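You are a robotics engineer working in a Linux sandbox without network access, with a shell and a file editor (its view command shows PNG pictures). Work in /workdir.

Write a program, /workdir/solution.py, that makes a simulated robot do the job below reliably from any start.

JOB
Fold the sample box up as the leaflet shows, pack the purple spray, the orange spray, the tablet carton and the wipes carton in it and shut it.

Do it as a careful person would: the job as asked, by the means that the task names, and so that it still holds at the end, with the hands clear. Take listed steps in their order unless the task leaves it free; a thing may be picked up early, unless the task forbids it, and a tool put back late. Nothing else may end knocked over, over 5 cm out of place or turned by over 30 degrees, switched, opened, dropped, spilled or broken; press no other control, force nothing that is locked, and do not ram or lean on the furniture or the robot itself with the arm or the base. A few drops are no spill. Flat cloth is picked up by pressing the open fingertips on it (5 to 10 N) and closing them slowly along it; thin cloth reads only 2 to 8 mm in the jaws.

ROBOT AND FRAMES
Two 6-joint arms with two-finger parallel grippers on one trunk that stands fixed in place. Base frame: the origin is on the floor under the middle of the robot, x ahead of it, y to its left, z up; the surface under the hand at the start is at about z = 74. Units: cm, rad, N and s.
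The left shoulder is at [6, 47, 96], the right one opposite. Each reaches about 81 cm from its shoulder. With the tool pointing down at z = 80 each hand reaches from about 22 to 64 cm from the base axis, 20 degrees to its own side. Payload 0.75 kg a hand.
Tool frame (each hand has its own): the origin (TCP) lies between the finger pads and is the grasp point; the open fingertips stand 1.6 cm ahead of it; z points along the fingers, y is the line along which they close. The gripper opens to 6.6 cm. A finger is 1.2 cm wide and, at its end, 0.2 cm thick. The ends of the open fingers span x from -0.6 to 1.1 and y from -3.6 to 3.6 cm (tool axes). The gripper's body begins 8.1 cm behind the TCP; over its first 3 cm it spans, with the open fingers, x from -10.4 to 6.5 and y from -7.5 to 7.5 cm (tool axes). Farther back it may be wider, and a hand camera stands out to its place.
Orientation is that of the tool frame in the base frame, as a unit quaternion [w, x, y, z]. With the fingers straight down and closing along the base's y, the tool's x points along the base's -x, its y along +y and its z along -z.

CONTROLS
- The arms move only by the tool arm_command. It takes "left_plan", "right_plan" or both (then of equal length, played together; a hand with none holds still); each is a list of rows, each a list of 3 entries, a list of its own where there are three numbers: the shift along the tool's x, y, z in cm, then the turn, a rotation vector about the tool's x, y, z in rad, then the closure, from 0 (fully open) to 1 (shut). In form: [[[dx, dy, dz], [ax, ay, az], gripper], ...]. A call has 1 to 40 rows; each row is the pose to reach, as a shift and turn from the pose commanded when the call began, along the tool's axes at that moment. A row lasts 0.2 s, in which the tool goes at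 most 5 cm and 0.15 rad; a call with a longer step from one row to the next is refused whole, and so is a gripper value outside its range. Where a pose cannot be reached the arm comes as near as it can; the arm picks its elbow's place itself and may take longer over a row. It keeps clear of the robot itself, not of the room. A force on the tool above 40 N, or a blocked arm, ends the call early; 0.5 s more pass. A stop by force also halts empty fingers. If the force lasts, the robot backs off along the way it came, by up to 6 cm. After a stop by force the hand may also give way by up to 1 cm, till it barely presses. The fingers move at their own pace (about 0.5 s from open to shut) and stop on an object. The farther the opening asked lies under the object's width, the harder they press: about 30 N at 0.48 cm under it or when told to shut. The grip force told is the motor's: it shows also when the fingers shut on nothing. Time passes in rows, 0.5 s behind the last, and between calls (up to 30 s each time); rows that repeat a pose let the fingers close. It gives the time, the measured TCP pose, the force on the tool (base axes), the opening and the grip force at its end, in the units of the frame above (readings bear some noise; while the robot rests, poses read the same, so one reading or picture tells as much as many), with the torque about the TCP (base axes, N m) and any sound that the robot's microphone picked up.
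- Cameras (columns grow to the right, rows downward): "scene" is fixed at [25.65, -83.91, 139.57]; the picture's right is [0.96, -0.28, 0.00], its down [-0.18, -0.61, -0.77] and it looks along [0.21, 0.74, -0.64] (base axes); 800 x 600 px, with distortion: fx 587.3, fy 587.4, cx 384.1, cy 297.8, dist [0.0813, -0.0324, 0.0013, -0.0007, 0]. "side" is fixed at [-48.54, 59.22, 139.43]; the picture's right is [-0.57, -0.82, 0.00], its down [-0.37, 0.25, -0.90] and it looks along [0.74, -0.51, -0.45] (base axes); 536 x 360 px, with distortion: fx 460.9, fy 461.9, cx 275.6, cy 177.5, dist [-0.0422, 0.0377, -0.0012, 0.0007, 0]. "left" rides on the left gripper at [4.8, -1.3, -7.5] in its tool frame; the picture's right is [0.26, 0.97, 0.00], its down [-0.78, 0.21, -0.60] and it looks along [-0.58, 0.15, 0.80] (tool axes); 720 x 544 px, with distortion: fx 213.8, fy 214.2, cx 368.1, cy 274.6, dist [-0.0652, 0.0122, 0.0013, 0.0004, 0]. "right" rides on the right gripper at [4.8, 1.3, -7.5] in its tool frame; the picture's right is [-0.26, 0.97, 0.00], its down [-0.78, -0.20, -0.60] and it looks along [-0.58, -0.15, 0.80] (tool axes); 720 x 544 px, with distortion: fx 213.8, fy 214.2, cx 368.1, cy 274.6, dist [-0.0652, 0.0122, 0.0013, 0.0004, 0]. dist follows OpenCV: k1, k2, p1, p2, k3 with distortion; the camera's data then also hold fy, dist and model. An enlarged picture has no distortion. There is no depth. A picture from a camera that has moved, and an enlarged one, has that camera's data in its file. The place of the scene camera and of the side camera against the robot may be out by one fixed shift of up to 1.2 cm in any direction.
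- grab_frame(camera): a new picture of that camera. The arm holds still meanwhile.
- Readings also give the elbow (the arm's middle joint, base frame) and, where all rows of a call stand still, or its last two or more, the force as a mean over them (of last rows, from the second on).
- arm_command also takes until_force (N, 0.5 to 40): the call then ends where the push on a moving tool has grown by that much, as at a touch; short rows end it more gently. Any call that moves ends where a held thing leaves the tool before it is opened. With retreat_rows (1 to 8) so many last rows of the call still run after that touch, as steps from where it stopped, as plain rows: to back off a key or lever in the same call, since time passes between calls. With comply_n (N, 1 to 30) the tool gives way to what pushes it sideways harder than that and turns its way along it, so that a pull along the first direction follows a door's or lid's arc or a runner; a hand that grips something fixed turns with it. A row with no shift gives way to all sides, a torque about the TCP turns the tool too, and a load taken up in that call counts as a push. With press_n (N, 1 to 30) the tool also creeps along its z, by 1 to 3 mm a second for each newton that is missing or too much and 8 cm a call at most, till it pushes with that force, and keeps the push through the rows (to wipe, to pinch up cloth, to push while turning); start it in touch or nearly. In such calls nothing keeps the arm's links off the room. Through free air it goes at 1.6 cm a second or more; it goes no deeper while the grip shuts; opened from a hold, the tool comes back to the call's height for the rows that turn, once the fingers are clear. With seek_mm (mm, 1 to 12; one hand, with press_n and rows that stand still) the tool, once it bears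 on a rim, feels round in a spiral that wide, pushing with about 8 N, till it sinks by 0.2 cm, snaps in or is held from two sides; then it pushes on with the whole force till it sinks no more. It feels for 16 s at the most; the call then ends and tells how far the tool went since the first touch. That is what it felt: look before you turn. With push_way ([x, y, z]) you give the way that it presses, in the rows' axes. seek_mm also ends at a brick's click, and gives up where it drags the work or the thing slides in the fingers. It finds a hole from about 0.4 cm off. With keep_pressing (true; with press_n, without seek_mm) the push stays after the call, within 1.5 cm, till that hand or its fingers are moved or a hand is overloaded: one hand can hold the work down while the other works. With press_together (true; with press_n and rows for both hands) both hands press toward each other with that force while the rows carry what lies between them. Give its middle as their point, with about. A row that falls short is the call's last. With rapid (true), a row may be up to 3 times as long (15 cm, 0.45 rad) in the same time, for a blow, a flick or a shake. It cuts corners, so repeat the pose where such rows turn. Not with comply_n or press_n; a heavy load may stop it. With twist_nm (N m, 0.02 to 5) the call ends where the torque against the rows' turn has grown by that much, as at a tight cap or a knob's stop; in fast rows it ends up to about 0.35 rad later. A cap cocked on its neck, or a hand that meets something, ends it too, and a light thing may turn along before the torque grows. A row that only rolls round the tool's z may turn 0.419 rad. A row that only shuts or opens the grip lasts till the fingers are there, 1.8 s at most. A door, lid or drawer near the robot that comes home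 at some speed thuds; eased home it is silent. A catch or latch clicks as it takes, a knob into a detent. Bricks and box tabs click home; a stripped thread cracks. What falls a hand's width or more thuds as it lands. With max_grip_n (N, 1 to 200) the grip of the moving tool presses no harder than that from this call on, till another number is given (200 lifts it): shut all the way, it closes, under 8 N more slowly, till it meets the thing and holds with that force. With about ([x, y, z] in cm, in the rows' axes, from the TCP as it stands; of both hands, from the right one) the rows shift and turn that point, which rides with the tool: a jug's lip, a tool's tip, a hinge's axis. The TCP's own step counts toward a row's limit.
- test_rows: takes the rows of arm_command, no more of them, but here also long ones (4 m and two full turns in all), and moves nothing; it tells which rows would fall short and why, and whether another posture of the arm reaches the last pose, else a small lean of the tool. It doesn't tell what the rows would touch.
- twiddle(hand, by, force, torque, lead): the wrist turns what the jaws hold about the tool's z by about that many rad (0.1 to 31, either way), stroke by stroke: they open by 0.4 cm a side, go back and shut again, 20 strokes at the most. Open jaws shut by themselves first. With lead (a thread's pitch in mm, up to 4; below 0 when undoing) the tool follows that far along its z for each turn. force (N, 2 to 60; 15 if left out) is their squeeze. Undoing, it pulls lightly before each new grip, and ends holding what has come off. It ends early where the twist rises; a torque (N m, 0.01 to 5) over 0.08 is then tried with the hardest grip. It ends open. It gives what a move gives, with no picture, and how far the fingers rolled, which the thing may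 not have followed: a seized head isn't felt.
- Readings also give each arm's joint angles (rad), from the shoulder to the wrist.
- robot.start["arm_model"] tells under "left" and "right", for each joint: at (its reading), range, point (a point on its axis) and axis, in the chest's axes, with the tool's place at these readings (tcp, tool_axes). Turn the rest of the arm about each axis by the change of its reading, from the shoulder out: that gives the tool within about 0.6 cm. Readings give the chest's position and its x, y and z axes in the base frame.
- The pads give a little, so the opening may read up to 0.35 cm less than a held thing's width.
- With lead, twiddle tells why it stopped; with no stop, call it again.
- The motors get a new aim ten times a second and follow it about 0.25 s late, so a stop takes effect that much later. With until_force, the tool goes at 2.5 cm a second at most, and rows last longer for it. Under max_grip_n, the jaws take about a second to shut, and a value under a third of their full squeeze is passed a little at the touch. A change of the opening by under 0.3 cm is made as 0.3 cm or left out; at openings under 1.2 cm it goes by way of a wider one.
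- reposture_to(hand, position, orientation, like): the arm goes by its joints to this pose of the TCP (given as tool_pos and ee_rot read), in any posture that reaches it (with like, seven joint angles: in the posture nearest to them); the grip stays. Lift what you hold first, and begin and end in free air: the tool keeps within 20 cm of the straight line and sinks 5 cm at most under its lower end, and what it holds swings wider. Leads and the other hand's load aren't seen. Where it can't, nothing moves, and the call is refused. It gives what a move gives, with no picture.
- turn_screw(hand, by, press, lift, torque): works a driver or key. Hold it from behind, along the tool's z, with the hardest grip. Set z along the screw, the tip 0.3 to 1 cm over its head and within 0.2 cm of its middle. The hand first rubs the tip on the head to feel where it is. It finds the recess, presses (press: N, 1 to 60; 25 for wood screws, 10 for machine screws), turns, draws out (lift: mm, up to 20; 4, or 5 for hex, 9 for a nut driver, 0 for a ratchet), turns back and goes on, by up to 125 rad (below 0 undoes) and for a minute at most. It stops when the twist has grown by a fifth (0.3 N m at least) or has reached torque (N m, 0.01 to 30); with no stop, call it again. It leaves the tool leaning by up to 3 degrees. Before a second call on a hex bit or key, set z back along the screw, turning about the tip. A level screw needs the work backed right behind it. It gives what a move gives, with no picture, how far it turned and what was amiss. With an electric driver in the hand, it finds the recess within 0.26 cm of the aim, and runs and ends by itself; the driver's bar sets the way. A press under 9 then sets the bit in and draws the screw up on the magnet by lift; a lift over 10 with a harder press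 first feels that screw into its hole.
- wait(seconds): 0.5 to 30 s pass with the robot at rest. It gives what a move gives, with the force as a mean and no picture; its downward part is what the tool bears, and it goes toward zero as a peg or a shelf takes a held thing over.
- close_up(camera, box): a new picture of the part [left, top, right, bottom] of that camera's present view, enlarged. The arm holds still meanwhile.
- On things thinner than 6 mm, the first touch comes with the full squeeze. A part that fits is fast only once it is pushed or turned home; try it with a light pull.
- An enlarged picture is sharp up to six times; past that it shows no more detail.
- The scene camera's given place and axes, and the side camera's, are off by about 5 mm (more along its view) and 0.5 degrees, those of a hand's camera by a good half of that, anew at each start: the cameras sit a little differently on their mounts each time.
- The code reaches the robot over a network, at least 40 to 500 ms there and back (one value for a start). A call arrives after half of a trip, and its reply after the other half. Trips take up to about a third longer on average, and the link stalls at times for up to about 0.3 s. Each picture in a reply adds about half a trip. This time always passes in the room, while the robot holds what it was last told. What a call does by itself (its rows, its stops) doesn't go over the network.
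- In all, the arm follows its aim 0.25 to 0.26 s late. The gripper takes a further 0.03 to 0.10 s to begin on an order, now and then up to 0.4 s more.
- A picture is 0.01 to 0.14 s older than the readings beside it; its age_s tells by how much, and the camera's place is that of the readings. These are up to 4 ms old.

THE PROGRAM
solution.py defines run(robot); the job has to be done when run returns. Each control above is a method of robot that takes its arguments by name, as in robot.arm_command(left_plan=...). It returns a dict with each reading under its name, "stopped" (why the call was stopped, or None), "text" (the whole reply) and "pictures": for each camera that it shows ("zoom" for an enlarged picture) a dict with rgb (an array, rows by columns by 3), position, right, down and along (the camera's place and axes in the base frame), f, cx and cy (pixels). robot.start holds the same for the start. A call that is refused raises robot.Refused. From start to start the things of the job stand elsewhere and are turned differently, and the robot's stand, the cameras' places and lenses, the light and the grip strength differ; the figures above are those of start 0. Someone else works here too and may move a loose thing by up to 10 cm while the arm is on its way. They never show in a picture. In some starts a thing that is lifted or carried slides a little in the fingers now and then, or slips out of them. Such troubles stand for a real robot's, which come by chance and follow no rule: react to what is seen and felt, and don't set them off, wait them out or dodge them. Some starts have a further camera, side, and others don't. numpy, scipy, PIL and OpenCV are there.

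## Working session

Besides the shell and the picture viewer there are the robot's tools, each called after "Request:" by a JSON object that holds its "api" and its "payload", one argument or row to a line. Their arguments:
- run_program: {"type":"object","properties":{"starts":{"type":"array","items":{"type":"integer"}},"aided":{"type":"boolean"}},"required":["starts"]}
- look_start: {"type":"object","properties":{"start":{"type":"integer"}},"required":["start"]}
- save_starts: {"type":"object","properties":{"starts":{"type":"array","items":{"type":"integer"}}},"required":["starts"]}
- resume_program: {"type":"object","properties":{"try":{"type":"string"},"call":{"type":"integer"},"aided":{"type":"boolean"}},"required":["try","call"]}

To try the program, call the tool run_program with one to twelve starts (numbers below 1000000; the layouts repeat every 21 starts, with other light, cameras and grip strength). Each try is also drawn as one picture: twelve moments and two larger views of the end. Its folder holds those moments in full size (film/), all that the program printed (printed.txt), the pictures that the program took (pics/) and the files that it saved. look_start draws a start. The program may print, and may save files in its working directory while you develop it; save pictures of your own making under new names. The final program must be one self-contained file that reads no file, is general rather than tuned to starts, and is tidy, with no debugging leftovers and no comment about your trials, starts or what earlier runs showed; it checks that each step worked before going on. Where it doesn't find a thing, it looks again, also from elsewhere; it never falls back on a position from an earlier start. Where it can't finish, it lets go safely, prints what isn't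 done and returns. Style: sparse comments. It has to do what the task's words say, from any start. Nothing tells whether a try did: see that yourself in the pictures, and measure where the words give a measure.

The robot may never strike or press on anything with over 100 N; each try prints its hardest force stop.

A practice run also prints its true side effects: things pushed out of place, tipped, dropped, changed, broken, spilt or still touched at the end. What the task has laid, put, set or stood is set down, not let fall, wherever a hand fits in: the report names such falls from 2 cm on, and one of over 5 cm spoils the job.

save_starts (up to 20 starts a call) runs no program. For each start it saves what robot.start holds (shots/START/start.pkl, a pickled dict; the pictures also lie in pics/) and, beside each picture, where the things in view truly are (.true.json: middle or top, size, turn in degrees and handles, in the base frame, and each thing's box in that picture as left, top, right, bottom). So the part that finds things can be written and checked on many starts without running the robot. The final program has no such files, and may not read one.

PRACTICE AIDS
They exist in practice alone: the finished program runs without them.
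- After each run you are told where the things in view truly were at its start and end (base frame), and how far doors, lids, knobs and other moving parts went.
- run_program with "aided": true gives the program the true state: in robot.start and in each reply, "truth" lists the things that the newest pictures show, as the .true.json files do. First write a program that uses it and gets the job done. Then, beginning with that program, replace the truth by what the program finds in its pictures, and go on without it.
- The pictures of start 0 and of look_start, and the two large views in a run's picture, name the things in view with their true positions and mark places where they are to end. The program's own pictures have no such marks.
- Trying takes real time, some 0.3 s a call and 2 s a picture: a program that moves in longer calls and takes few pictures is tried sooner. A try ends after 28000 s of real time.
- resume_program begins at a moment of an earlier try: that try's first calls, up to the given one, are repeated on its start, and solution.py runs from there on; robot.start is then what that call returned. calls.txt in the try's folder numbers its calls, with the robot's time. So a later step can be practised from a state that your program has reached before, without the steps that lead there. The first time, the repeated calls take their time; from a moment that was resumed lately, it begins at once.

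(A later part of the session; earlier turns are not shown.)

```bash
cd /workdir && cat src/i_work.py src/j_fold.py src/l_job.py
```

```text
# ---------------------------------------------------------------- working on the box

class Worker:
    """What folding and packing have in common: getting ready, pressing, moving the box and getting over a failed move."""

    def __init__(self, eyes):
        self.eyes, self.plan, self.body = eyes, eyes.plan, eyes.body
        self.chosen, self.worked = (HANDS[1], DOWN), []

    def see(self, hand, expected=()):
        """Look what has become of the creases that have been worked."""
        self.plan.box = self.plan.box.folded(dict(expected))
        self.eyes.look(hand, self.worked)
        self.worked = []

    def prepare(self, make_options, hands=HANDS, make_holds=lambda: None, unsure=()):
        """Choose how to work, move the box if that helps, come over the place and look once more, also at the creases unsure."""
        self.eyes.watch_goods()
        self.plan.barred = []
        for drags_left in range(3, -3, -1):
            choice = self.plan.choose(make_options(), hands, make_holds(), drags_left > 0)
            if choice.place is not self.plan.box:
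                self.drag(choice.place)
                continue
            before, self.chosen = self.plan.box, (choice.hand, choice.option.poses[0].R)
            if choice.hold:
                self.plan.come_over(other(choice.hand), choice.hold.poses[0])
            else:
                self.plan.park(other(choice.hand))
            self.plan.come_over(choice.hand, choice.option.poses[0])
            self.worked = list(unsure)
            self.see(choice.hand)
            if (np.linalg.norm(self.plan.box.origin - before.origin) < 1.0
                    and all(abs(self.plan.box.angles[name] - before.angles[name]) < 8 for name in unsure)):
                self.plan.come_over(choice.hand, choice.option.poses[0])
                if choice.hold:
                    self.plan.come_over(other(choice.hand), choice.hold.poses[0])
                return choice
        raise Trouble('the box does not stay where it is put')

    def attempt(self, action, *args):
        """Do a step; if it goes wrong, get both hands clear and look again."""
        try:
            return action(*args)
        except Trouble as why:
            print(why)
            self.plan.platform += 1.5 * ("robot's body" in str(why))
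            self.plan.caution = min(self.plan.caution + 0.7 * ('passed its limit' in str(why)), 4.0)
            self.plan.failed.append(self.chosen)
            for hand in (self.chosen[0], other(self.chosen[0])):
                self.get_clear(hand)
            self.see(self.chosen[0])

    def until(self, done, action, tries):
        self.plan.failed = []
        for _ in range(tries):
            if done():
                return True
            self.attempt(action)
        return done()

    def get_clear(self, hand):
        """Go back along the way that the hand has come, then up."""
        arm = self.body.arm[hand]
        trail = arm.trail
        for _ in range(4):
            self.body.rezero(hand)
            here = self.body.pose(hand)
            apart = [np.linalg.norm(a.p - here.p) + 10 * angle_between(a, here) for a in trail]
            trail = trail[:np.argmin(apart)] if trail else []
            back = [here] + [a._replace(w=max(a.w, here.w), push=np.multiply(a.push, 0.5)) for a in trail[::-2]]
            try:
                return self.body.move({hand: back + [lifted(back[-1], TABLE + self.plan.clear_height())]})
            except Trouble as why:
                print(why)
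            finally:
                arm.trail = []

    def come_down(self, hand, pose, stop=0.8):
        self.body.arm[hand].trail = []
        self.plan.go(hand, [self.plan.hover(pose), shifted(pose, UP * (stop + 1.5)), shifted(pose, UP * stop)], 3.0)

    def too_high(self, hand):
        """How much higher the fingertips are than they were asked to be."""
        want = self.body.arm[hand].want
        return hand_corners(self.body.pose(hand)._replace(w=want.w))[:, 2].min() - hand_corners(want)[:, 2].min()

    def astray(self, hand):
        """How far sideways the fingertips are from where they were asked to be."""
        here, want = self.body.pose(hand), self.body.arm[hand].want
        return (here.p - want.p + (here.R - want.R)[:, 2] * TIP_Z) * [1, 1, 0]

    def feel(self, hand, way):
        """Go that way, feel for what is under its end and shift the hand's next poses to suit."""
        self.plan.go(hand, [shifted(pose, 0) for pose in way] + [way[-1]._replace(push=-UP * 7)], step=0.5)
        note(f'   miss {hand} {self.too_high(hand):.2f} {self.astray(hand)[:2]}') #DEBUG
        if self.too_high(hand) > 0.75:
            raise Stopped(f'the {hand} hand has come down on something')
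        self.plan.nudge[hand] = np.clip(self.too_high(hand), -0.45, 0.45)

    def press(self, hand, pose, force, wide=None):
        """Press on the card under a pose; the hand may come down more widely open."""
        self.come_down(hand, wide or pose, 0.5 if wide else 0.8)
        self.feel(hand, [shifted(pose, UP * 0.3)] * 2 * bool(wide) + [pose])
        self.plan.go(hand, [pose._replace(push=-UP * force)], step=0.5)
        if self.too_high(hand) < -0.6:
            raise Stopped(f'there is no card under the {hand} hand')

    def hold_down(self, choice, force=HOLD_FORCE):
        self.press(other(choice.hand), choice.hold.poses[0], force)

    def let_up(self, hand):
        pose = self.body.arm[hand].want
        self.body.arm[hand].trail = []
        self.body.move({hand: [shifted(pose, UP * 0.6), lifted(pose, TABLE + self.plan.clear_height())]}, 3.0)
        self.body.arm[hand].trail = []

    def drag(self, place):
        """Move the box by a raised wall or, as long as there is none, by pressing on its floor."""
        box, walls = self.plan.box, self.plan.raised_walls()
        grips = wall_grips(walls, 0, *(2.6, 2.8) * bool(self.plan.packed)) if walls else [
            Option((lean / 30) ** 2, [standing(UP * CARD, about(UP, spin) @ about(EY, lean) @ DOWN, 5.0)._replace(push=-UP * 9)], [{}])
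            for spin, lean in itertools.product(range(0, 360, 45), LEANS)]
        options = [grip._replace(poses=[grip.poses[0], box.local_pose(place.poses(grip.poses)[0])]) for grip in grips]
        choice = self.plan.search(options, HANDS, None, [box], {})[1]
        if not choice:
            return self.plan.barred.append(place)
        hand, option, *_ = choice
        start, self.chosen = option.poses[0], (hand, option.poses[0].R)
        self.plan.park(other(hand))
        self.plan.come_over(hand, start)
        self.see(hand)
        self.plan.come_over(hand, start)
        end = self.plan.box.local_pose(place.poses([start])[0])
        if walls:
            self.worked = ['side' + option.team] if self.plan.box.angles['front'] < 80 else []
            self.come_down(hand, start)
            self.plan.go(hand, [start] + [start._replace(w=0.0)] * 2 + [end._replace(w=0.0)] * 2 + [end] * 2, 1.5, max_grip_n=200)
        else:
            self.press(hand, start, 9)
            self.plan.go(hand, [end], step=1.0)
        self.plan.box = Box(place.x, place.y, place.yaw, self.plan.box.angles)
        self.let_up(hand)
        self.see(hand)
        note(f' drag {hand} to ({place.x:.1f},{place.y:.1f},{place.yaw:.0f})', ['side+', 'side-']) #DEBUG

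    def pushes(self):
        return [Push(self.plan.box, lean, side, tilt).option((lean / 30) ** 2 + (tilt + 55) / 20)
                for lean in LEANS[:7] for side in (1, -1) for tilt in (-55, -45)]

    def tucks(self):
        return [Tuck(self.plan.box, lean, side, tilt).option((lean / 30) ** 2 + abs(tilt + 46) / 10)
                for lean in LEANS[:7] for side in (1, -1) for tilt in (-46, -54)]

    def place_box(self):
        """Move the box to where it can be both packed and shut."""
        reaches = [Option((lean / 13) ** 2, [standing(np.array([0, -5.7, 0.85]), R)], [{}]) for lean, R in attitudes((0, 12, 24))]
        self.eyes.watch_goods()
        self.plan.barred = []
        for _ in range(4):
            place = self.plan.choose(self.pushes(), ['right'], self.tucks(), besides=reaches).place
            if place is self.plan.box:
                break
            self.drag(place)


# ---------------------------------------------------------------- folding

SIDES, FORE_EARS, REAR_EARS, WINGS = [[name + '+', name + '-'] for name in ('side', 'fore ear', 'rear ear', 'wing')]


class Folder(Worker):
    def angle(self, *names):
        return sum(self.plan.box.angles[name] for name in names)

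    @staticmethod
    def ears(side):
        return ['fore ear' + side[-1], 'rear ear' + side[-1]]

    def stroke(self, name, spots, goal):
        """Roll a flap toward the angle goal, as far as one stroke goes."""
        def options():
            strokes = [Stroke(self.plan.box, [name], goal, along) for along in spots]
            return [stroke.option(0.1 * rank + (lean / (12 if stroke.flat else 30)) ** 2, lean, side)
                    for rank, stroke in enumerate(strokes) for lean in LEANS for side in (1, -1)]

        hand, option, *_ = self.prepare(options)
        dip, go = (-3.0, -3.7, -2.3)[len(self.plan.failed) % 3], self.plan.go
        stroke = Stroke(self.plan.box, [name], goal, *option.args, dip)
        peak = self.plan.peak(hand, self.plan.box.poses([stroke.pressed(*key) for key in stroke.course]))
        stroke.extra = np.clip(33 - self.plan.caution - peak, -5, 6)
        self.worked = [name] + self.ears(name) * bool(name in SIDES and stroke.bent > 135)
        note(f'stroke {hand} {name} {option.args} plan {stroke.bent:.0f} peak {peak:.0f} dip {dip}') #DEBUG
        (self.peel if stroke.flat else self.roll_on)(hand, stroke)
        note(f'  op {self.body.opening(hand)}({stroke.course[-1][2]:.2f}) {self.body.squeeze(hand):.0f}N', [name]) #DEBUG
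        self.body.arm[hand].want = self.body.arm[hand].want._replace(w=self.body.opening(hand))
        go(hand, stroke.way_out(self.body.opening(hand)), max_grip_n=200)
        self.let_up(hand)
        self.see(hand, {name: max(rest_of(stroke.bent), stroke.start)})
        if self.angle(name) < min(stroke.start + 3, 7):
            self.plan.failed.append(self.chosen)
        return stroke.bent

    def peel(self, hand, stroke):
        """The outer fingertip slides along the table into the flat flap's edge; the hand rolls once the grip has built up."""
        self.come_down(hand, stroke.beside(0.7))
        self.feel(hand, [stroke.beside(0.7)])
        stroke.foot = stroke.foot - stroke.out * 0.4
        self.plan.go(hand, [stroke.beside(gap, 2) for gap in (1.1, 0, 0)] + [stroke.pressed(0, stroke.level, OPEN)], step=0.4)
        self.plan.go(hand, [stroke.pressed(*key)._replace(w=stroke.lengths[0] - 0.2) for key in stroke.course[:1] * 9 + stroke.course],
                     max_grip_n=min(12.5, 0.62 * (PIN_FORCE - 1 + stroke.extra)))

    def roll_on(self, hand, stroke):
        """The outer finger comes under the raised flap; the grip is light till the flap stands steeply between the fingers."""
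        near = stroke.pose(stroke.level, stroke.course[0][2] + 0.2)
        self.press(hand, near, PIN_FORCE + stroke.extra, stroke.pose(stroke.level, OPEN))
        # as the jaws close about their middle, the pin takes the card along
        stroke.foot = stroke.foot + stroke.out * 0.1
        early = [stroke.pressed(*key, 0.6) for key in stroke.course if key[0] - key[1] < 70]
        late = [stroke.pressed(*key, 0.2) for key in stroke.course[len(early):]]
        for poses, grip in ((early[:1] * 7 + early, 5.5), (late, 28)):
            if poses:
                self.plan.go(hand, poses, max_grip_n=grip)

    def raise_flap(self, name, spots, low, high):
        """Bend a crease farther and farther till it rests between low and high degrees."""
        wanted, self.plan.failed, utmost = (low + high) / 2, [], 0
        goal = min(wanted / SET + YIELD, MOST_BENT - 6)
        for _ in range(14):
            if self.angle(name) >= low or utmost == 2:
                break
            if (self.attempt(self.stroke, name, spots, goal) or 0) > goal - 3:
                utmost += goal == MOST_BENT
                goal = min(goal + (wanted - self.angle(name)) / SET, MOST_BENT)
        if self.angle(name) < low - 15:
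            raise Trouble(f'the {name} does not stay up')

    def sweep_ear(self, ear):
        """One hand holds the floor down while the other takes the ear round."""
        def options():
            return [option for heading, lean, tilt, side in itertools.product((0, 15, 30, 45), (14, 24, 34, 42), (0, 12), (1, -1))
                    for option in Sweep(ear, heading, lean, tilt, side).options(self.plan.box, ((lean - 30) / 12) ** 2 + abs(heading - 20) / 30)]

        end = PANELS[ear].out[1]
        spots = [(0, -end * 4), (-np.sign(PANELS[ear].hinge[0]) * 4, -end * 3), (0, -end * 7), (0, 0)]
        choice = self.prepare(options, HANDS, lambda: floor_holds(spots), [ear])
        before, self.worked = self.plan.box, [PANELS[ear].parent, ear]
        angles, poses = choice.option.args.course(before, 22)
        note(f'sweep {choice.hand} {ear} cost {choice.option.cost:.2f} h{choice.option.args.heading} {np.degrees(np.arctan(choice.option.args.slant))}', [ear, PANELS[ear].parent]) #DEBUG
        self.hold_down(choice)
        self.come_down(choice.hand, poses[0], 0.3)
        self.plan.go(choice.hand, poses, step=1.0)
        note('  bent', self.worked) #DEBUG
        self.plan.go(choice.hand, [pose for pose, angle in zip(poses, angles) if angle > 72][::-1], step=1.5)
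        self.let_up(choice.hand)
        self.let_up(other(choice.hand))
        self.see(choice.hand, {ear: 90})
        if np.linalg.norm(self.plan.box.origin - before.origin) > 1.2 or abs(self.plan.box.yaw - before.yaw) > 4:
            raise Stopped(f'the box has slid while the {ear} was folded')
        return True

    def fold_ear(self, ear):
        """An ear that has only caught on the floor looks folded too, so it counts only after a clean sweep."""
        self.plan.failed, sweeps = [], 0
        for _ in range(8):
            if self.attempt(self.sweep_ear, ear):
                sweeps += 1
                if self.angle(ear) > (84, 80, 70)[min(sweeps, 3) - 1]:
                    return
        raise Trouble(f'the {ear} does not stay in')

    def straighten(self, side):
        """Pinch a side wall upright."""
        hand, option, *_ = self.prepare(lambda: wall_grips(side[-1], 3))
        grip, self.worked = option.poses[0], [side] + self.ears(side)
        note(f'straighten {hand} {side}') #DEBUG
        self.come_down(hand, grip)
        self.plan.go(hand, [grip, grip._replace(w=0.0), grip._replace(w=0.0), grip], max_grip_n=200)
        self.let_up(hand)
        self.see(hand, {side: 89})

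    def prise_front(self):
        """One hand lifts the box by a side wall, so that the other gets a finger under the front flap."""
        def options():
            return [Prise(along * sign, lean, side).option((lean / 30) ** 2 + (8 - along) / 3, mark)
                    for mark, sign in (('+', 1), ('-', -1)) for along in (8.0, 2.5) for lean in LEANS[:7] for side in (1, -1)]

        choice = self.prepare(options, HANDS, lambda: wall_grips('+-', 0))
        hand, holder, poses, go = choice.hand, other(choice.hand), choice.option.args.poses, self.plan.go
        self.worked = FRONT_CHAIN + SIDES
        note(f'prise {hand} {choice.hold.team} {choice.option.args.along} {choice.option.args.lean}') #DEBUG
        self.come_down(hand, poses[0])
        go(hand, poses[:1])
        grip = choice.hold.poses[0]
        self.come_down(holder, grip)
        shut = grip._replace(w=0.0)
        go(holder, [grip, shut, shut, shifted(shut, UP * 2.8)], step=1.0, max_grip_n=200)
        go(hand, poses[1:2], step=0.7)
        go(holder, [shut, shut._replace(push=-UP * 14)], step=1.0)
        note('  down', FRONT_CHAIN + SIDES) #DEBUG
        go(hand, poses[2:], step=1.0)
        note('  up', FRONT_CHAIN + SIDES + FORE_EARS) #DEBUG
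        go(hand, poses[-2:4:-1] + [shifted(poses[5], EY * 2.5)], step=1.5)
        self.let_up(hand)
        go(holder, [shut, grip, grip])
        self.let_up(holder)
        self.see(hand, {'front': rest_of(58)})

    def roll_front(self):
        """Take the front wall up and the inner wall over, and press it down till its tabs click."""
        def options():
            return [Roll(self.plan.box, 0, lean, side).option((lean / 30) ** 2) for lean in LEANS for side in (1, -1)]

        choice = self.prepare(options, HANDS, lambda: floor_holds([(0, -3), (0, -5.5), (4, -3), (-4, -3)]))
        hand, chosen, go, self.body.clicks = choice.hand, choice.option.args, self.plan.go, 0
        roll = Roll(self.plan.box, chosen.along, chosen.lean, chosen.side)
        self.worked = FRONT_CHAIN + SIDES
        note(f'roll {hand} {chosen.lean}') #DEBUG
        self.hold_down(choice, PIN_FORCE)
        self.come_down(hand, roll.poses[0])
        for first in range(2, len(roll.poses), 5):
            go(hand, roll.poses[first:first + 5], step=1.0, max_grip_n=30)
            note(f'  op {self.body.opening(hand)} {self.body.squeeze(hand):.0f}N', FRONT_CHAIN) #DEBUG
        for _ in range(3):
            # rolling the pinch back lifts the tabs off the floor, on which they would jam
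            go(hand, [roll.pinch(6)] * 4 + [roll.pinch(tilt) for tilt in (3, 0, -3, -5, -5)], max_grip_n=200)
            note(f'  pinch op {self.body.opening(hand)} {self.body.squeeze(hand):.0f}N', FRONT_CHAIN) #DEBUG
            if self.body.opening(hand) < 1.25:
                break
            go(hand, [roll.pinch(-5, w=2.6)] * 2 + [roll.pinch(6, w=2.6)])
        go(hand, [roll.pinch(0), roll.pinch(4)])
        go(hand, [roll.pinch(4)] * 3, max_grip_n=10)
        for force, depth in ((13, 0), (17, 0.3), (19, 0.7), (19, 1.2)):
            go(hand, [shifted(roll.pinch(4), -UP * depth)._replace(push=-UP * force)] * 2)
            note(f'  seat op {self.body.opening(hand)} clicks {self.body.clicks}', FRONT_CHAIN) #DEBUG
            if self.body.clicks >= 2:
                self.worked = []
                self.plan.box = self.plan.box.folded({**LOCKED, **dict.fromkeys(SIDES + FORE_EARS, 90.0)})
                break
        go(hand, [shifted(roll.pinch(4, w=2.4), -UP * depth)] * 2, max_grip_n=200)
        self.let_up(hand)
        self.let_up(other(hand))
        self.see(hand, {'front': 50, 'rim': 54, 'inner': 59} if self.worked else {})

    def front_locked(self):
        return self.body.clicks >= 2 and self.angle('front') > 84 and self.angle('rim', 'inner') > 160

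    def close_front(self):
        for side in SIDES:
            if self.angle(side) < 86:
                self.attempt(self.straighten, side)
        if self.angle('front') < 12:
            self.prise_front()
        else:
            self.roll_front()

    def lift_lid(self):
        """Bend the back wall's crease, so that it is the first to give when the lid is pushed."""
        def options():
            return [Lift(self.plan.box, mark, side, top, top - less).option(((88 - top) / scale) ** 2 + (top - less) / 30)
                    for mark, side, top, less in itertools.product('+-', (1, -1), (88, 78, 68), (62, 54, 46))]

        def holds():
            return [hold._replace(team=top) for top in (88, 78, 68)
                    for hold in floor_holds([(0, -2), (-5, -1), (5, -1), (-5.5, 2), (5.5, 2)], [{}, {'back': top, 'lid': 5}, {}])]

        scale = 8 if self.angle('back') < 10 else 2.5
        choice = self.prepare(options, HANDS, holds)
        hand, go = choice.hand, self.plan.go
        lift, self.worked = Lift(self.plan.box, *choice.option.args), ['back', 'lid']
        note(f'lift {hand} {lift.args}') #DEBUG
        self.hold_down(choice)
        grip = shifted(lift.poses[0], 0)
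        self.come_down(hand, grip._replace(w=2.5))
        go(hand, [grip._replace(w=2.5)] + [grip] * 5, max_grip_n=12)
        go(hand, lift.poses, step=1.5)
        note(f'  top op {self.body.opening(hand)}', self.worked + WINGS + REAR_EARS) #DEBUG
        loose = shifted(lift.poses[10], 0)._replace(w=2.5)
        go(hand, lift.poses[:9:-1], step=1.5)
        go(hand, [loose, loose, shifted(loose, -loose.R[:, 2] * 4)], step=1.5, max_grip_n=200)
        self.plan.box = self.plan.box.folded({'back': rest_of(lift.args[2]) - 15})
        self.let_up(hand)
        self.let_up(other(hand))
        self.see(hand)

    def push_lid(self):
        """The right hand takes the lid over and then backs the box; the left one tucks the flap in and presses the lid home."""
        choice = self.prepare(self.pushes, ['right'], self.tucks)
        go, chosen, tuck, poses = self.plan.go, choice.option.args, choice.hold.args, self.plan.box.poses
        push, self.worked = Push(self.plan.box, chosen.lean, chosen.side, chosen.tilt), ['back', 'lid', 'flap']
        note(f'push {chosen.lean} {chosen.tilt} {tuck.lean} {tuck.tilt}', self.worked + WINGS + REAR_EARS) #DEBUG
        self.hold_down(choice)
        self.come_down('right', push.first)
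        go('right', push.sweep(push.start, Push.AJAR), step=1.5)
        note('  ajar', self.worked + WINGS) #DEBUG
        go('left', [shifted(tuck.rim, UP * 0.4), shifted(tuck.rim, [0, 3.5, 2.0]), tuck.ready])
        self.plan.nudge['left'] = 0.0
        go('left', tuck.catch, step=1.0)
        go('right', [push.place((-5.0, 12.0), -32, 0.0), push.behind(1.5, 8.0), push.behind(1.5), push.behind(0.3)], step=1.5)
        note('  caught', self.worked) #DEBUG
        trim = np.zeros(3)
        for keys in (tuck.keys[1:3], tuck.keys[3:]):
            way = [tuck.pose(*key) for key in keys]
            for _ in range(3):
                self.body.move({'left': poses([pose._replace(p=pose.p + trim) for pose in way]),
                                'right': poses([push.behind(0.15, force=3.5)])}, step=0.5)
                way = way[-1:]
                short = np.minimum(way[0].p - self.plan.box.local(self.body.pose('left').p), 0) * [0, 1, 1]
                note(f'  tuck {short}', self.worked) #DEBUG
                if short.min() > -0.25:
                    break
                trim = trim + 0.7 * short
        self.body.move({'left': poses([tuck.on_lid(total, 4) for total in (169, 171, 174)]), 'right': poses([push.behind(0.3)])}, step=0.5)
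        note('  rolled', self.worked) #DEBUG
        go('left', [tuck.on_lid(180, 7)], step=1.0)
        go('left', [tuck.on_lid(182, 12)] * 2)
        note(f'  pressed {self.too_high("left"):.2f}', self.worked + WINGS) #DEBUG
        go('right', [push.behind(2.0), push.behind(4.0, 14.0)])
        go('left', [tuck.on_lid(180), tuck.on_lid(180, gap=7)], step=1.0)
        self.plan.box = self.plan.box.folded({**lid_state(180), 'flap': 86})
        for hand in HANDS:
            self.plan.park(hand)
        self.body.read(self.body.robot.wait(seconds=10))
        self.worked = ['lid']
        self.see('left')

    def fold(self):
        """The leaflet's steps up to the open box."""
        for side in SIDES:
            self.raise_flap(side, (0, 3, -3, 5.5, -5.5), 87, 101)
        for ear in FORE_EARS + REAR_EARS:
            self.fold_ear(ear)
        if not self.until(self.front_locked, self.close_front, 8):
            raise Trouble('the front wall does not lock')
        for wing in WINGS:
            self.raise_flap(wing, (0, 2, -2), 86, 98)
        # a flap that springs back this far rubs on the front wall, which is what keeps the lid shut
        self.raise_flap('flap', (0, 3, -3), 54, 68)
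        self.until(lambda: self.angle('back', 'lid') > 20, self.lift_lid, 4)
        if self.angle('back', 'lid') < 15:
            raise Trouble('the back wall does not stay up')

    def shut(self):
        if not self.until(lambda: self.angle('back', 'lid') > 175, self.push_lid, 5):
            raise Trouble('the lid does not stay shut')


# ---------------------------------------------------------------- the job

def give_up(packer):
    """Set down what is held and take both hands off the work."""
    try:
        if packer.held and packer.has(*packer.held):
            packer.put(in_box=False)
        for hand in HANDS if packer.plan.box else ():
            packer.get_clear(hand)
            packer.plan.park(hand)
    except Trouble as why:
        print(why)


def run(robot):
    eyes = Eyes(Planner(Body(robot)))
    folder, packer = Folder(eyes), Packer(eyes)
    steps = [('finding the box', eyes.survey), ('folding it', folder.fold), ('packing it', packer.pack), ('shutting it', folder.shut)]
    for index, (_, step) in enumerate(steps):
        try:
            step()
        except Trouble as why:
            print(f"{why}; not done: {', '.join(name for name, _ in steps[index:])}")
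            return give_up(packer)
    print('the box is folded, packed and shut')
```

```bash
cd /workdir && cat src/k_pack.py src/h_eyes.py
```

```text
# ---------------------------------------------------------------- packing

Grip = namedtuple('Grip', 'spin lean along width')
WALLS = ['floor'] + SIDES + FORE_EARS + REAR_EARS + FRONT_CHAIN
WIDER = 0.55


class Packer(Worker):
    def __init__(self, eyes):
        super().__init__(eyes)
        self.held = None

    def within(self, item, across, back, front):
        X, Y, _ = self.plan.box.local(item.points()).T
        return np.abs(X).max() < across and Y.min() > -back and Y.max() < front

    def stowed(self, item):
        """Whether it lies in the box, clear of where the lid's wings and flap go."""
        return self.within(item, 8.8, 8.4, 6.6)

    def others(self, kind):
        return [item for item in {**self.plan.goods, **self.plan.packed}.values() if item.kind != kind]

    def neighbours(self, kind):
        """Points of the other goods, in the box's frame."""
        return self.plan.box.local(np.vstack([NOTHING] + [item.points() for item in self.others(kind)]))

    def slots(self, kind):
        """(cost, item) for free places in the box: sprays across its back, cartons before them."""
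        box, others = self.plan.box, self.others(kind)
        if Item(kind, 0, 0, 0).round:
            places = [(2 * (y + 5.7) + 0.1 * abs(x), x, y, yaw)
                      for x, y, yaw in itertools.product((0, -1.6, 1.6), np.arange(-5.7, 3.5, 0.25), (0, 180))]
        else:
            xs = (-4.8, -3.7, 3.7, 4.8) + (0,) * (len(self.plan.packed) > 2)
            places = [(0.6 * abs(y - 3.4) + 0.4 * abs(abs(x) - 3.7), x, y, yaw)
                      for x, y, yaw in itertools.product(xs, np.arange(4.4, -5.5, -0.25), range(0, 360, 90))]
        slots = [(cost, Item(kind, *box.world((x, y, 0))[:2], box.yaw + yaw)) for cost, x, y, yaw in sorted(places)]
        return [(cost, item) for cost, item in slots
                if self.within(item, 8.2, 7.3, 6.95) and not any(item.meets(one, 0.2) for one in others)]

    def stopovers(self, kind):
        """(cost, item) for free places on the table, from where a thing can be taken with a better grip."""
        box, rest = self.plan.box, np.vstack(list(self.eyes.rest.values()))
        taken = cKDTree(np.vstack([self.neighbours(kind), box.points(), box.local(rest)])[:, :2])
        return [(20 + 0.1 * abs(x - 42), Item(kind, x, y, yaw))
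                for x, y in itertools.product(range(38, 57, 3), np.arange(-6, rest[:, 1].max(initial=15) - 3, 3))
                if taken.query(box.local((x, y, 0))[:2])[0] > 6.5 for yaw in range(0, 360, 30)]

    def priced(self, cost, poses, around, least=0.05, **more):
        """An option for poses that are given in the room, if the fingers stay clear of the points around."""
        poses = [self.plan.box.local_pose(pose) for pose in poses]
        gap = hand_gap(poses[-1], around[np.linalg.norm(around - poses[-1].p, axis=1) < 18])
        return [Option(cost + 4 * max(0.55 - gap, 0), poses, [{}] * len(poses), WALLS, **more)] * bool(gap > least)

    def surroundings(self, kind):
        walls = self.plan.box.points(WALLS[1:])
        return np.vstack([self.neighbours(kind), walls])

    def best(self, hand, options, far=WORK_X):
        """(cost, option) for the cheapest of the options that the hand can do."""
        plan = self.plan
        for cost, option, poses in plan.ranked(hand, options, [plan.box], 0):
            if plan.clears_box(option) and all(plan.in_room(hand_corners(pose), far) for pose in plan.box.poses(poses)):
                return cost[0], option
        return np.inf, None

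    def placing(self, hand, grip, slots, around):
        """(cost, option) for the best way to set down what is held with that grip."""
        options, tried = [], {}
        for cost, item in slots:
            for roll in (0, 10, -10, 20, -20) if item.round else (0,):
                if tried.setdefault((item.yaw, roll), 0) < 9 and cosd(roll) * cosd(grip.lean) > cosd(48):
                    found = self.priced(cost + (roll / 20) ** 2, [item.grasp(grip, WIDER, roll)], around, args=item)
                    options += found
                    tried[item.yaw, roll] += len(found)
        return self.best(hand, options)

    @staticmethod
    def approach(item, grip, roll):
        """The pose from which the thing is looked at and the one, with open fingers, in which it is taken."""
        pose = item.grasp(grip, 2.2, roll)
        return [lifted(shifted(pose, -pose.R[:, 2] * 8), TABLE + 6), pose]

    def picking(self, item):
        """The hand, and the option for it, with which a thing is best taken and then set down."""
        around, slots, found = self.surroundings(item.kind), self.slots(item.kind), []
        far = max(WORK_X, item.points()[:, 0].max() + 1.5)
        spins, shifts, rolls = ((0, 180), (0,), (0,)) if item.round else (range(0, 360, 90), (0, -1.2, 1.2), (0, 10, -10))
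        for hand, spin, lean, along in itertools.product(HANDS, spins, LEANS + (46, -46), shifts):
            grip, options = Grip(spin, lean, along, item.kind.size[spin % 180 == 0]), []
            for roll in rolls:
                cost = (lean / 35) ** 2 + abs(along) / 2 + abs(roll) / 4 + 5 * (grip.width > 5)
                options += self.priced(cost, self.approach(item, grip, roll), around, args=(grip, roll))
            cost, option = self.best(hand, options, far)
            found += [(cost, hand, option)] * bool(option)
        best = (np.inf, None, None)
        for cost, hand, option in sorted(found, key=lambda entry: entry[0]):
            if cost < best[0]:
                cost += min(self.placing(hand, option.args[0], slots, around)[0], 20)
                best = min(best, (cost, hand, option), key=lambda entry: entry[0])
        if not best[2]:
            raise Trouble(f'no hand can take the {item.kind.name}')
        return best[1:]

    @staticmethod
    def near(item, seen, distance):
        """seen, turned like item, if it is as good as the same."""
        if seen:
            turned = wrap(seen.yaw - item.yaw, 360 if item.round else 180)
            if np.hypot(seen.x - item.x, seen.y - item.y) < distance and abs(turned) < 14:
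                return seen._replace(yaw=item.yaw + turned)

    def pick(self, kind):
        plan, go, local = self.plan, self.plan.go, self.plan.box.local_pose
        seen = self.eyes.locate(kind, HANDS[0])
        for _ in range(4):
            item = plan.goods[kind] = seen
            hand, option = self.picking(item)
            self.chosen = (hand, option.poses[0].R)
            plan.park(other(hand))
            plan.come_over(hand, option.poses[0])
            go(hand, option.poses[:1], 3.0)
            seen = spot([self.eyes.view(hand)], kind)
            note(f'pick {hand} {kind.name} {option.args}', item=seen or item) #DEBUG
            if item := self.near(item, seen, 1.5):
                break
            seen = seen or self.eyes.locate(kind, hand)
        else:
            raise Trouble(f'the {kind.name} does not stay where it is')
        grip, roll = option.args
        above, pose = map(local, self.approach(item, grip, roll))
        self.body.arm[hand].trail = []
        go(hand, [above, shifted(pose, -pose.R[:, 2] * 2.5), pose], 1.5)
        seen = spot([self.eyes.view(hand)], kind)
        note(f'  between {bool(seen)}', item=seen or item) #DEBUG
        if not self.near(item, seen, 1.2):
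            raise Stopped(f'the {kind.name} is not between the fingers')
        self.feel(hand, [shifted(pose, UP * (CARD - hand_corners(pose)[:, 2].min()))])
        go(hand, [pose] * 2 + [pose._replace(w=0.0)] * 6, max_grip_n=kind.squeeze)
        note(f'  gripped {self.body.opening(hand)} {self.body.squeeze(hand)}N {self.astray(hand)[:2]}', item=item) #DEBUG
        if not self.has(hand, kind, grip):
            go(hand, [pose] * 3)
            raise Stopped(f'the {kind.name} is not in the grip')
        taken, grip = self.body.pose(hand), grip._replace(along=grip.along + self.astray(hand) @ about(UP, item.yaw + grip.spin)[:, 0])
        self.held, self.body.load[hand] = (hand, kind, grip), (item.points() - taken.p) @ taken.R
        del plan.goods[kind]
        self.body.arm[hand].trail = []
        go(hand, [shifted(pose, UP * 1.5)], 0.7)
        go(hand, [lifted(above, plan.clear_height())], 2.0)
        self.body.arm[hand].trail = []

    def has(self, hand, kind, grip):
        return -0.8 < self.body.opening(hand) - grip.width < 0.45

    def forget_load(self):
        self.held, self.body.load = None, {}

    def put(self, in_box=True):
        plan, (hand, kind, grip) = self.plan, self.held
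        around = self.surroundings(kind)
        option = self.placing(hand, grip, self.slots(kind) * in_box, around)[1] or self.placing(hand, grip, self.stopovers(kind), around)[1]
        if not option:
            raise Trouble(f'there is no place for the {kind.name}')
        pose, self.chosen = option.poses[0], (hand, option.poses[0].R)
        plan.come_over(hand, pose)
        self.see(hand)
        plan.come_over(hand, pose)
        note(f'put {plan.box.local(option.args.origin)} {wrap(option.args.yaw - plan.box.yaw):.0f} cost {option.cost:.1f} op {self.body.opening(hand)}', item=option.args) #DEBUG
        self.come_down(hand, pose)
        if self.within(option.args, 8.2, 7.3, 6.95):
            pose = shifted(pose, -EY * max(plan.box.local(option.args.points())[:, 1].max() - 5.4, 0))
        plan.go(hand, [shifted(pose, UP * 0.5)], step=0.4)
        off = self.astray(hand) @ plan.box.R
        pose = shifted(pose, -np.clip(off, -0.7, 0.7) * (np.abs(off) > 0.3))
        plan.go(hand, [shifted(pose, UP * 0.3), pose, pose._replace(push=-UP * 4)], step=0.4)
        note(f'  down {self.too_high(hand):.2f} off {off[:2]} {(self.astray(hand) @ plan.box.R)[:2]} op {self.body.opening(hand)}', item=option.args) #DEBUG
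        if self.too_high(hand) > 1.5:
            raise Stopped(f'the {kind.name} has come down on something')
        self.forget_load()
        pose = pose._replace(w=min(self.body.opening(hand) + WIDER + 0.15, OPEN))
        self.body.arm[hand].want = self.body.arm[hand].want._replace(w=pose.w)
        plan.go(hand, [pose._replace(push=-UP * 2)] * 4 + [pose, shifted(pose, UP * 3)], step=0.8)
        plan.go(hand, [lifted(pose, 9.0)._replace(w=OPEN)], 3.0, max_grip_n=200)
        self.body.arm[hand].trail = []

    def check(self, kind, hand):
        """Look where a thing lies; tells whether it is packed."""
        item = self.eyes.locate(kind, hand)
        self.plan.packed.pop(kind, None)
        self.plan.goods.pop(kind, None)
        (self.plan.packed if self.stowed(item) else self.plan.goods)[kind] = item
        note(f'  check {kind.name} {self.stowed(item)} {self.plan.box.local(item.origin)} {wrap(item.yaw - self.plan.box.yaw):.0f}', item=item) #DEBUG
        return kind in self.plan.packed

    def pack_one(self, kind):
        self.plan.failed = []
        for _ in range(12):
            if self.held and not self.has(*self.held):
                print(f'the {kind.name} has slipped out of the fingers')
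                self.forget_load()
            elif self.held:
                self.attempt(self.put)
            elif self.check(kind, self.chosen[0]):
                return
            else:
                self.attempt(self.place_box)
                self.attempt(self.pick, kind)
        raise Trouble(f'the {kind.name} is not packed')

    def pack(self):
        for kind in KINDS * 2:
            self.pack_one(kind)


# ---------------------------------------------------------------- looking

Sighting = namedtuple('Sighting', 'hand q R t weight')
ERRORS = np.repeat([0.05, 0.05, 0.6, 0.009, 0.3, 0.006], 3)
FLAT = np.full(len(CREASES), 0.01)
LINK = block((-4.5, 4.5), (-4.5, 4.5), (-4.5, 4.5))


def matched(views, box, names=PANELS):
    """The length (pixels) of those panels' edges that is in view, and the share of it that the pictures bear out."""
    panel, length, sharp = np.hstack([view.contour(box) for view in views])
    length = length * np.isin(panel, [list(PANELS).index(name) for name in names])
    return length.sum(), length @ (sharp > 0.35) / (length.sum() + 1)


def recognise(views, guess, changed):
    """The box as the pictures show it, and how unsure (cm or degrees) its x, y, yaw and folds remain."""
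    loose = [3 + CREASES.index(name) for name in changed]
    spread = np.array([1.5, 1.5, 4] + [15 if name in changed else 2.5 if abs(guess.angles[name]) > 3 else 0.7 for name in CREASES])
    steps = np.diag([2.0, 2.0, 6.0] + [12.0] * len(CREASES))[[0, 1, 2] + loose]
    step = climb(lambda step: sum(view.cover(guess.stepped(step)) for view in views) - 120 * np.abs(step / spread).sum(),
                 0 * spread, steps, 3)[0]
    found = []
    for box in [guess] + [guess.stepped(step)] * bool(step.any()):
        tried = [copy.copy(view) for view in views]
        box = adjust(tried, box, spread)[0]
        for name in changed:
            box = max((box.folded({name: angle}) for angle in [box.angles[name], *range(-45 * ('ear' in name), 125, 3)]),
                      key=lambda box: sum(view.agreement(box) for view in tried) - 0.5 * abs(box.angles[name] - guess.angles[name]))
        box, known = adjust(tried, box, spread, ((2.5, 1.8), (1.3, 1.0)))
        found.append((sum(view.agreement(box) for view in tried), box, known, tried))
    _, box, known, views = max(found, key=lambda entry: entry[0])
    doubt = np.sqrt(np.diag(np.linalg.inv(known + np.diag(priors(views, spread)))))[:len(spread)]
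    if matched(views, box)[1] < 0.7:
        doubt[:3] = spread[:3]
    for name, index in zip(changed, loose):
        length, share = matched(views, box, [name])
        if length < 40 or share < 0.55:
            doubt[index] = spread[index]
    return box, doubt


def cast_about(views, guess, changed):
    """A fresh guess for a box that is far from where it was expected, or folded quite otherwise."""
    def cover(box):
        return sum(view.cover(box) * (np.linalg.norm(view.t - guess.origin) / view.f[0]) ** 2 for view in views)

    def moved(box):
        steps = itertools.product(range(-12, 13, 3), range(-12, 13, 3), range(-45, 46, 15))
        step = climb(lambda step: cover(box.stepped(step)), max(steps, key=lambda step: cover(box.stepped(step))), np.diag([2, 2, 8]), 2)[0]
        return box.stepped(step)

    def refolded(box):
        for name in changed:
            names = [name] + [PANELS[name].parent] * (PANELS[name].parent in changed)
            box = max([box] + [box.folded(dict(zip(names, angles))) for angles in itertools.product(range(0, 106, 15), repeat=len(names))],
                      key=cover)
        return box

    return max((refolded(moved(guess)), moved(refolded(guess))), key=cover)


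def register(view, blank):
    """Move a camera to where its picture of the flat blank puts it; returns what the picture tells, if it is a good one."""
    scale = np.repeat([1, 0.6 / np.linalg.norm(view.t - blank.origin)], 3)

    def score(change):
        moved = copy.copy(view)
        moved.move(*np.split(change * scale, 2))
        return moved.cover(blank) - 60 * change @ change

    view.move(*np.split(climb(score, np.zeros(6), np.eye(6), 2)[0] * scale, 2))
    view.slack = (1.0, scale[3])
    for _ in range(3):
        known = adjust([view], blank, np.r_[1e-3, 1e-3, 1e-3, FLAT])[1][-6:, -6:]
    length, share = matched([view], blank)
    note(f'   register {length:.0f} {share:.2f}') #DEBUG
    return known if length > 400 and share > 0.85 else None


class Eyes:
    """Calibrates the arms and cameras on the flat blank, then keeps track of the box and the goods."""

    def __init__(self, planner):
        self.plan, self.body, self.robot = planner, planner.body, planner.body.robot
        start = self.robot.start
        self.lens = start['pictures']
        self.white = {camera: white_of(picture) for camera, picture in self.lens.items()}
        self.fixed = {camera: (camera_axes(picture), np.array(picture['position'], float))
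                      for camera, picture in self.lens.items() if camera not in HANDS}
        self.errors, self.mount, self.sightings, self.rest = {hand: 0 * ERRORS for hand in HANDS}, {}, [], {}
        for hand in HANDS:
            R, picture = Rotation.from_quat(np.roll(start[hand + '_ee_rot'], -1)).as_matrix(), self.lens[hand]
            self.mount[hand] = R.T @ camera_axes(picture), np.subtract(picture['position'], start[hand + '_tool_pos']) @ R

    def camera(self, hand, q):
        """Where a hand's camera truly is at these joint readings."""
        (R, t), errors = self.mount[hand], self.errors[hand]
        place, axes = self.body.arm[hand].place(q)
        return axes @ turn(errors[15:]) @ R, place + axes @ (t + errors[12:15])

    def robot_parts(self, camera):
        parts = []
        for hand, arm in self.body.arm.items():
            pose, joints = self.body.pose(hand), arm.chain(arm.q)[3]
            parts += [part @ pose.R.T + pose.p for part in np.split(finger_corners(pose.w), 2) + HOUSING * (hand != camera)]
            parts += [np.vstack([joints[k] + LINK, joints[k + 1] + LINK]) for k in (1, 2) if hand != camera]
        return parts

    def view(self, camera, picture=None):
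        picture = picture or self.robot.grab_frame(camera=camera)['pictures'][camera]
        if camera not in HANDS:
            return View(picture, self.white[camera], *self.fixed[camera], self.robot_parts(camera))
        arm, tool = self.body.arm[camera], camera_axes(picture) @ self.mount[camera][0].T
        q = Arm(camera).solve(picture['position'] - tool @ self.mount[camera][1], tool)
        if np.abs(q - arm.q).max() < 0.1:
            arm.q = q
        return View(picture, self.white[camera], *self.camera(camera, arm.q), self.robot_parts(camera))

    def close_view(self, camera):
        """An enlarged view of the box."""
        lens, (R, t) = self.lens[camera], self.fixed.get(camera) or self.camera(camera, self.body.arm[camera].q)
        v = (self.plan.box.world(self.plan.box.points()) - t) @ R
        pixels = v[:, :2] / np.maximum(v[:, 2:], 1) * lens['f'] + [lens['cx'], lens['cy']]
        margin = 5 * lens['f'] / np.linalg.norm(v, axis=1).mean()
        low, high = np.clip([pixels.min(0) - margin, pixels.max(0) + margin], 0, lens['rgb'].shape[1::-1]).astype(int)
        if (high - low).min() < 40 or (high - low).max() > 450:
            return self.view(camera)
        return self.view(camera, self.robot.close_up(camera=camera, box=low.tolist() + high.tolist())['pictures']['zoom'])

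    @staticmethod
    def find_blank(views):
        def score(place):
            return sum(view.cover(Box(*place)) * (np.linalg.norm(view.t - [40, 0, TABLE]) / view.f[0]) ** 2 for view in views)

        seeds = sorted(itertools.product((34, 44, 54), (-24, -12, 0, 12), range(-180, 180, 30)), key=score)[-4:]
        place = max((climb(score, seed, np.diag([4, 4, 12])) for seed in seeds), key=lambda found: found[1])[0]
        for view in views:
            view.slack = (0.8, 0.01)
        box = adjust(views, Box(*place), np.r_[2, 2, 5, FLAT])[0]
        length, share = matched(views, box)
        return box if length > 350 and share > 0.7 else None

    def sight(self, hand):
        """Note where a picture of the flat blank puts the hand's camera, and now and then calibrate anew."""
        box, view = self.plan.box, self.view(hand)
        known = register(view, box)
        if known is not None:
            unsure = np.linalg.inv(known + np.diag(np.repeat([0.01, 10], 3))) + np.diag(np.repeat([0.02, 0.0006], 3) ** 2)
            self.sightings.append(Sighting(hand, self.body.arm[hand].q, box.R.T @ view.R, box.local(view.t),
                                           np.linalg.cholesky(np.linalg.inv(unsure)).T))
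            if self.sighted(hand) in (1, 3, 6):
                self.settle()
        return view

    def sighted(self, hand):
        return sum(sighting.hand == hand for sighting in self.sightings)

    def settle(self):
        """Fit the errors of both arms and cameras, and the blank's place, to all sightings."""
        def misfits(values):
            box, found = self.plan.home.stepped(values[:3] * self.anchor), [values]
            for hand, errors in zip(HANDS, values[3:].reshape(2, -1) * ERRORS):
                self.errors[hand] = errors
                self.body.arm[hand].calibrate(errors)
            for hand, q, R, t, weight in self.sightings:
                axes, place = self.camera(hand, q)
                found.append(weight @ np.r_[place - box.world(t), cv2.Rodrigues(axes @ (box.R @ R).T)[0][:, 0]])
            self.plan.box = box
            return np.concatenate(found)

        start = np.concatenate([np.zeros(3)] + [self.errors[hand] / ERRORS for hand in HANDS])
        self.misfit = misfits(least_squares(misfits, start, loss='soft_l1', f_scale=2.0, max_nfev=40).x)

    anchor = 1.5

    def lookouts(self, hand, count):
        """Poses over the blank that are as unlike each other as the arm's joints allow."""
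        box, arm = self.plan.box, self.body.arm[hand]
        poses = [lifted(Pose(box.world((x, y, 0)) - R[:, 2] * 14, R), TABLE + 11)
                 for x, y in itertools.product((-9, 9), (12, -3, -20)) for _, R in attitudes((0, 20, 38))]
        joints = arm.solve(np.array([pose.p for pose in poses]), np.array([pose.R for pose in poses]))
        fit = [k for k in np.flatnonzero(arm.at_ease(joints) & (np.abs(joints[:, 5]) < 2.4))
               if hand_corners(poses[k])[:, 0].min() > 15 and poses[k].p[0] > PLATFORM_X + 5 and self.plan.clears_room([poses[k]])]
        marks, chosen = joints * [3, 3, 3, 1.3, 2, 0.8], []
        while len(chosen) < min(count, len(fit)):
            chosen.append(max(fit, key=lambda k: np.linalg.norm(marks[k] - marks[chosen], axis=1).min(initial=99)))
        while chosen:
            nearest = min(chosen, key=lambda k: np.abs(joints[k] - arm.q).max())
            chosen.remove(nearest)
            yield poses[nearest]

    def visit(self, hand, pose):
        try:
            self.plan.travel(hand, pose)
        except Trouble as why:
            print(why)
            return False
        return True

    def survey(self):
        """Find the blank, calibrate the arms and the cameras on it and find the table's edge."""
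        plan, views = self.plan, []
        plan.box = self.find_blank([self.view(camera, self.lens[camera]) for camera in self.fixed])
        if not plan.box:
            for hand in HANDS:
                plan.park(hand)
            plan.box = self.find_blank([self.view(camera) for camera in self.lens])
        if not plan.box:
            raise Trouble('the flat box is not to be seen')
        plan.home = plan.box
        self.debug('home') #DEBUG
        for hand in HANDS:
            self.sight(hand)
            plan.park(hand)
            self.sight(hand)
        for hand in HANDS:
            views += [self.sight(hand) for pose in self.lookouts(hand, 11) if self.visit(hand, pose)]
            if self.sighted(hand) < 6:
                raise Trouble(f'the {hand} arm could not be calibrated')
            plan.park(hand)
        self.settle()
        plan.home = plan.box
        for camera in list(self.fixed):
            view = self.close_view(camera)
            if register(view, plan.box) is None:
                del self.fixed[camera]
            else:
                self.fixed[camera] = view.R, view.t
        xs = np.arange(16, 40, 0.5)
        ground = np.stack(np.meshgrid(xs, np.arange(-42, 26), [TABLE]), -1)[:, :, 0]
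        bare = sum(view.sample(view.lit * (view.rgb.mean(2) > 0.62) * (view.rgb[..., 0] - view.rgb[..., 2] < BROWN), view.pixels(ground))
                   for view in views)
        plan.table_edge = xs[np.argmax((bare > 1.5).mean(0) > 0.2)]

    def look(self, hand, changed=()):
        """Find the box anew, with more cameras and from elsewhere if need be; changed names creases that have been worked."""
        needed = np.array([0.15, 0.15, 0.8] + [{'rim': 99, 'inner': 12}.get(name, 2.0) if name in changed else 99 for name in CREASES])
        guess = self.plan.box
        for afresh in (False, True):
            views = []
            for view in self.fresh_views(hand) if afresh else self.views(hand):
                views.append(view.without(self.clutter()))
                if len(views) < (len(self.fixed) + 2 if afresh else 1 + bool(changed or self.body.load)):
                    continue
                if afresh:
                    guess = cast_about(views, self.plan.box, changed)
                box, doubt = recognise(views, guess, changed)
                if (doubt < needed * (1 + 2 * (len(views) > len(self.fixed) + 1))).all():
                    self.plan.box = box
                    return
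        if (doubt > 3 * needed)[:3].any():
            raise Trouble('the box cannot be made out')
        self.plan.box = box

    def clutter(self):
        """The goods that are packed or held, whose edges could be taken for the box's."""
        return [item.points() for item in self.plan.packed.values()] + [
            load * 1.2 @ self.body.pose(hand).R.T + self.body.pose(hand).p for hand, load in self.body.load.items()]

    def views(self, hand):
        view = self.view(hand)
        view.slack = (0.06, 0.002)
        yield view
        for camera in [*self.fixed, other(hand)]:
            yield self.close_view(camera)
        yield from self.views_from_above(hand, [self.plan.box.world((0, y, 0)) for y in (2, -10)])

    def fresh_views(self, hand):
        for one in (hand, other(hand)):
            self.plan.park(one)
        yield from (self.view(camera) for camera in (*self.fixed, *HANDS))
        yield from self.views_from_above(hand, [self.plan.box.world((0, y, 0)) for y in (2, -10)])

    def views_from_above(self, hand, targets):
        """A view of each target, each time with the hand turned another way."""
        plan, arm, taken = self.plan, self.body.arm[hand], []
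        for target in targets:
            poses = [lifted(Pose(target - R[:, 2] * 20, R), TABLE + max(plan.box.top, 12) + 4) for _, R in attitudes((0, 25, 40))]
            joints = arm.solve(np.array([pose.p for pose in poses]), np.array([pose.R for pose in poses]))
            fit = [k for k in np.flatnonzero(arm.at_ease(joints)) if plan.clears_room([poses[k]])
                   and all(angle_between(poses[k], pose) > 1.0 for pose in taken)]
            if fit:
                taken.append(poses[min(fit, key=lambda k: np.abs(joints[k] - arm.q).max() + 2 * poses[k].R[2, 2])])
                plan.make_way(hand, taken[-1])
                if self.visit(hand, taken[-1]):
                    yield self.view(hand)

    def note_goods(self, views):
        """Bring the goods that are not yet packed up to date, as far as these views show them."""
        plan = self.plan
        for kind in KINDS:
            item = None if kind in plan.packed else spot(views, kind)
            if item:
                plan.goods[kind] = item
                self.rest.setdefault(kind, item.ground() if item.round else NOTHING)
        plan.things = np.vstack([NOTHING, *self.rest.values(), *(item.ground() for item in plan.goods.values())])

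    def watch_goods(self):
        self.note_goods([self.view(camera) for camera in [*list(self.fixed)[:1], HANDS[0]]])

    def locate(self, kind, hand):
        """Where that thing is now; it is looked for with every camera, and then from above."""
        views = itertools.chain((self.view(camera) for camera in (hand, *self.fixed, other(hand))),
                                self.views_from_above(HANDS[0], [self.plan.box.origin] + [
                                    np.array([x, y, TABLE]) for x, y in ((36, 20), (54, 22), (66, 20), (52, 2), (34, 4))]))
        item = next(filter(None, (spot([view], kind) for view in views)), None)
        if not item:
            raise Trouble(f'the {kind.name} is not to be seen')
        return item
```

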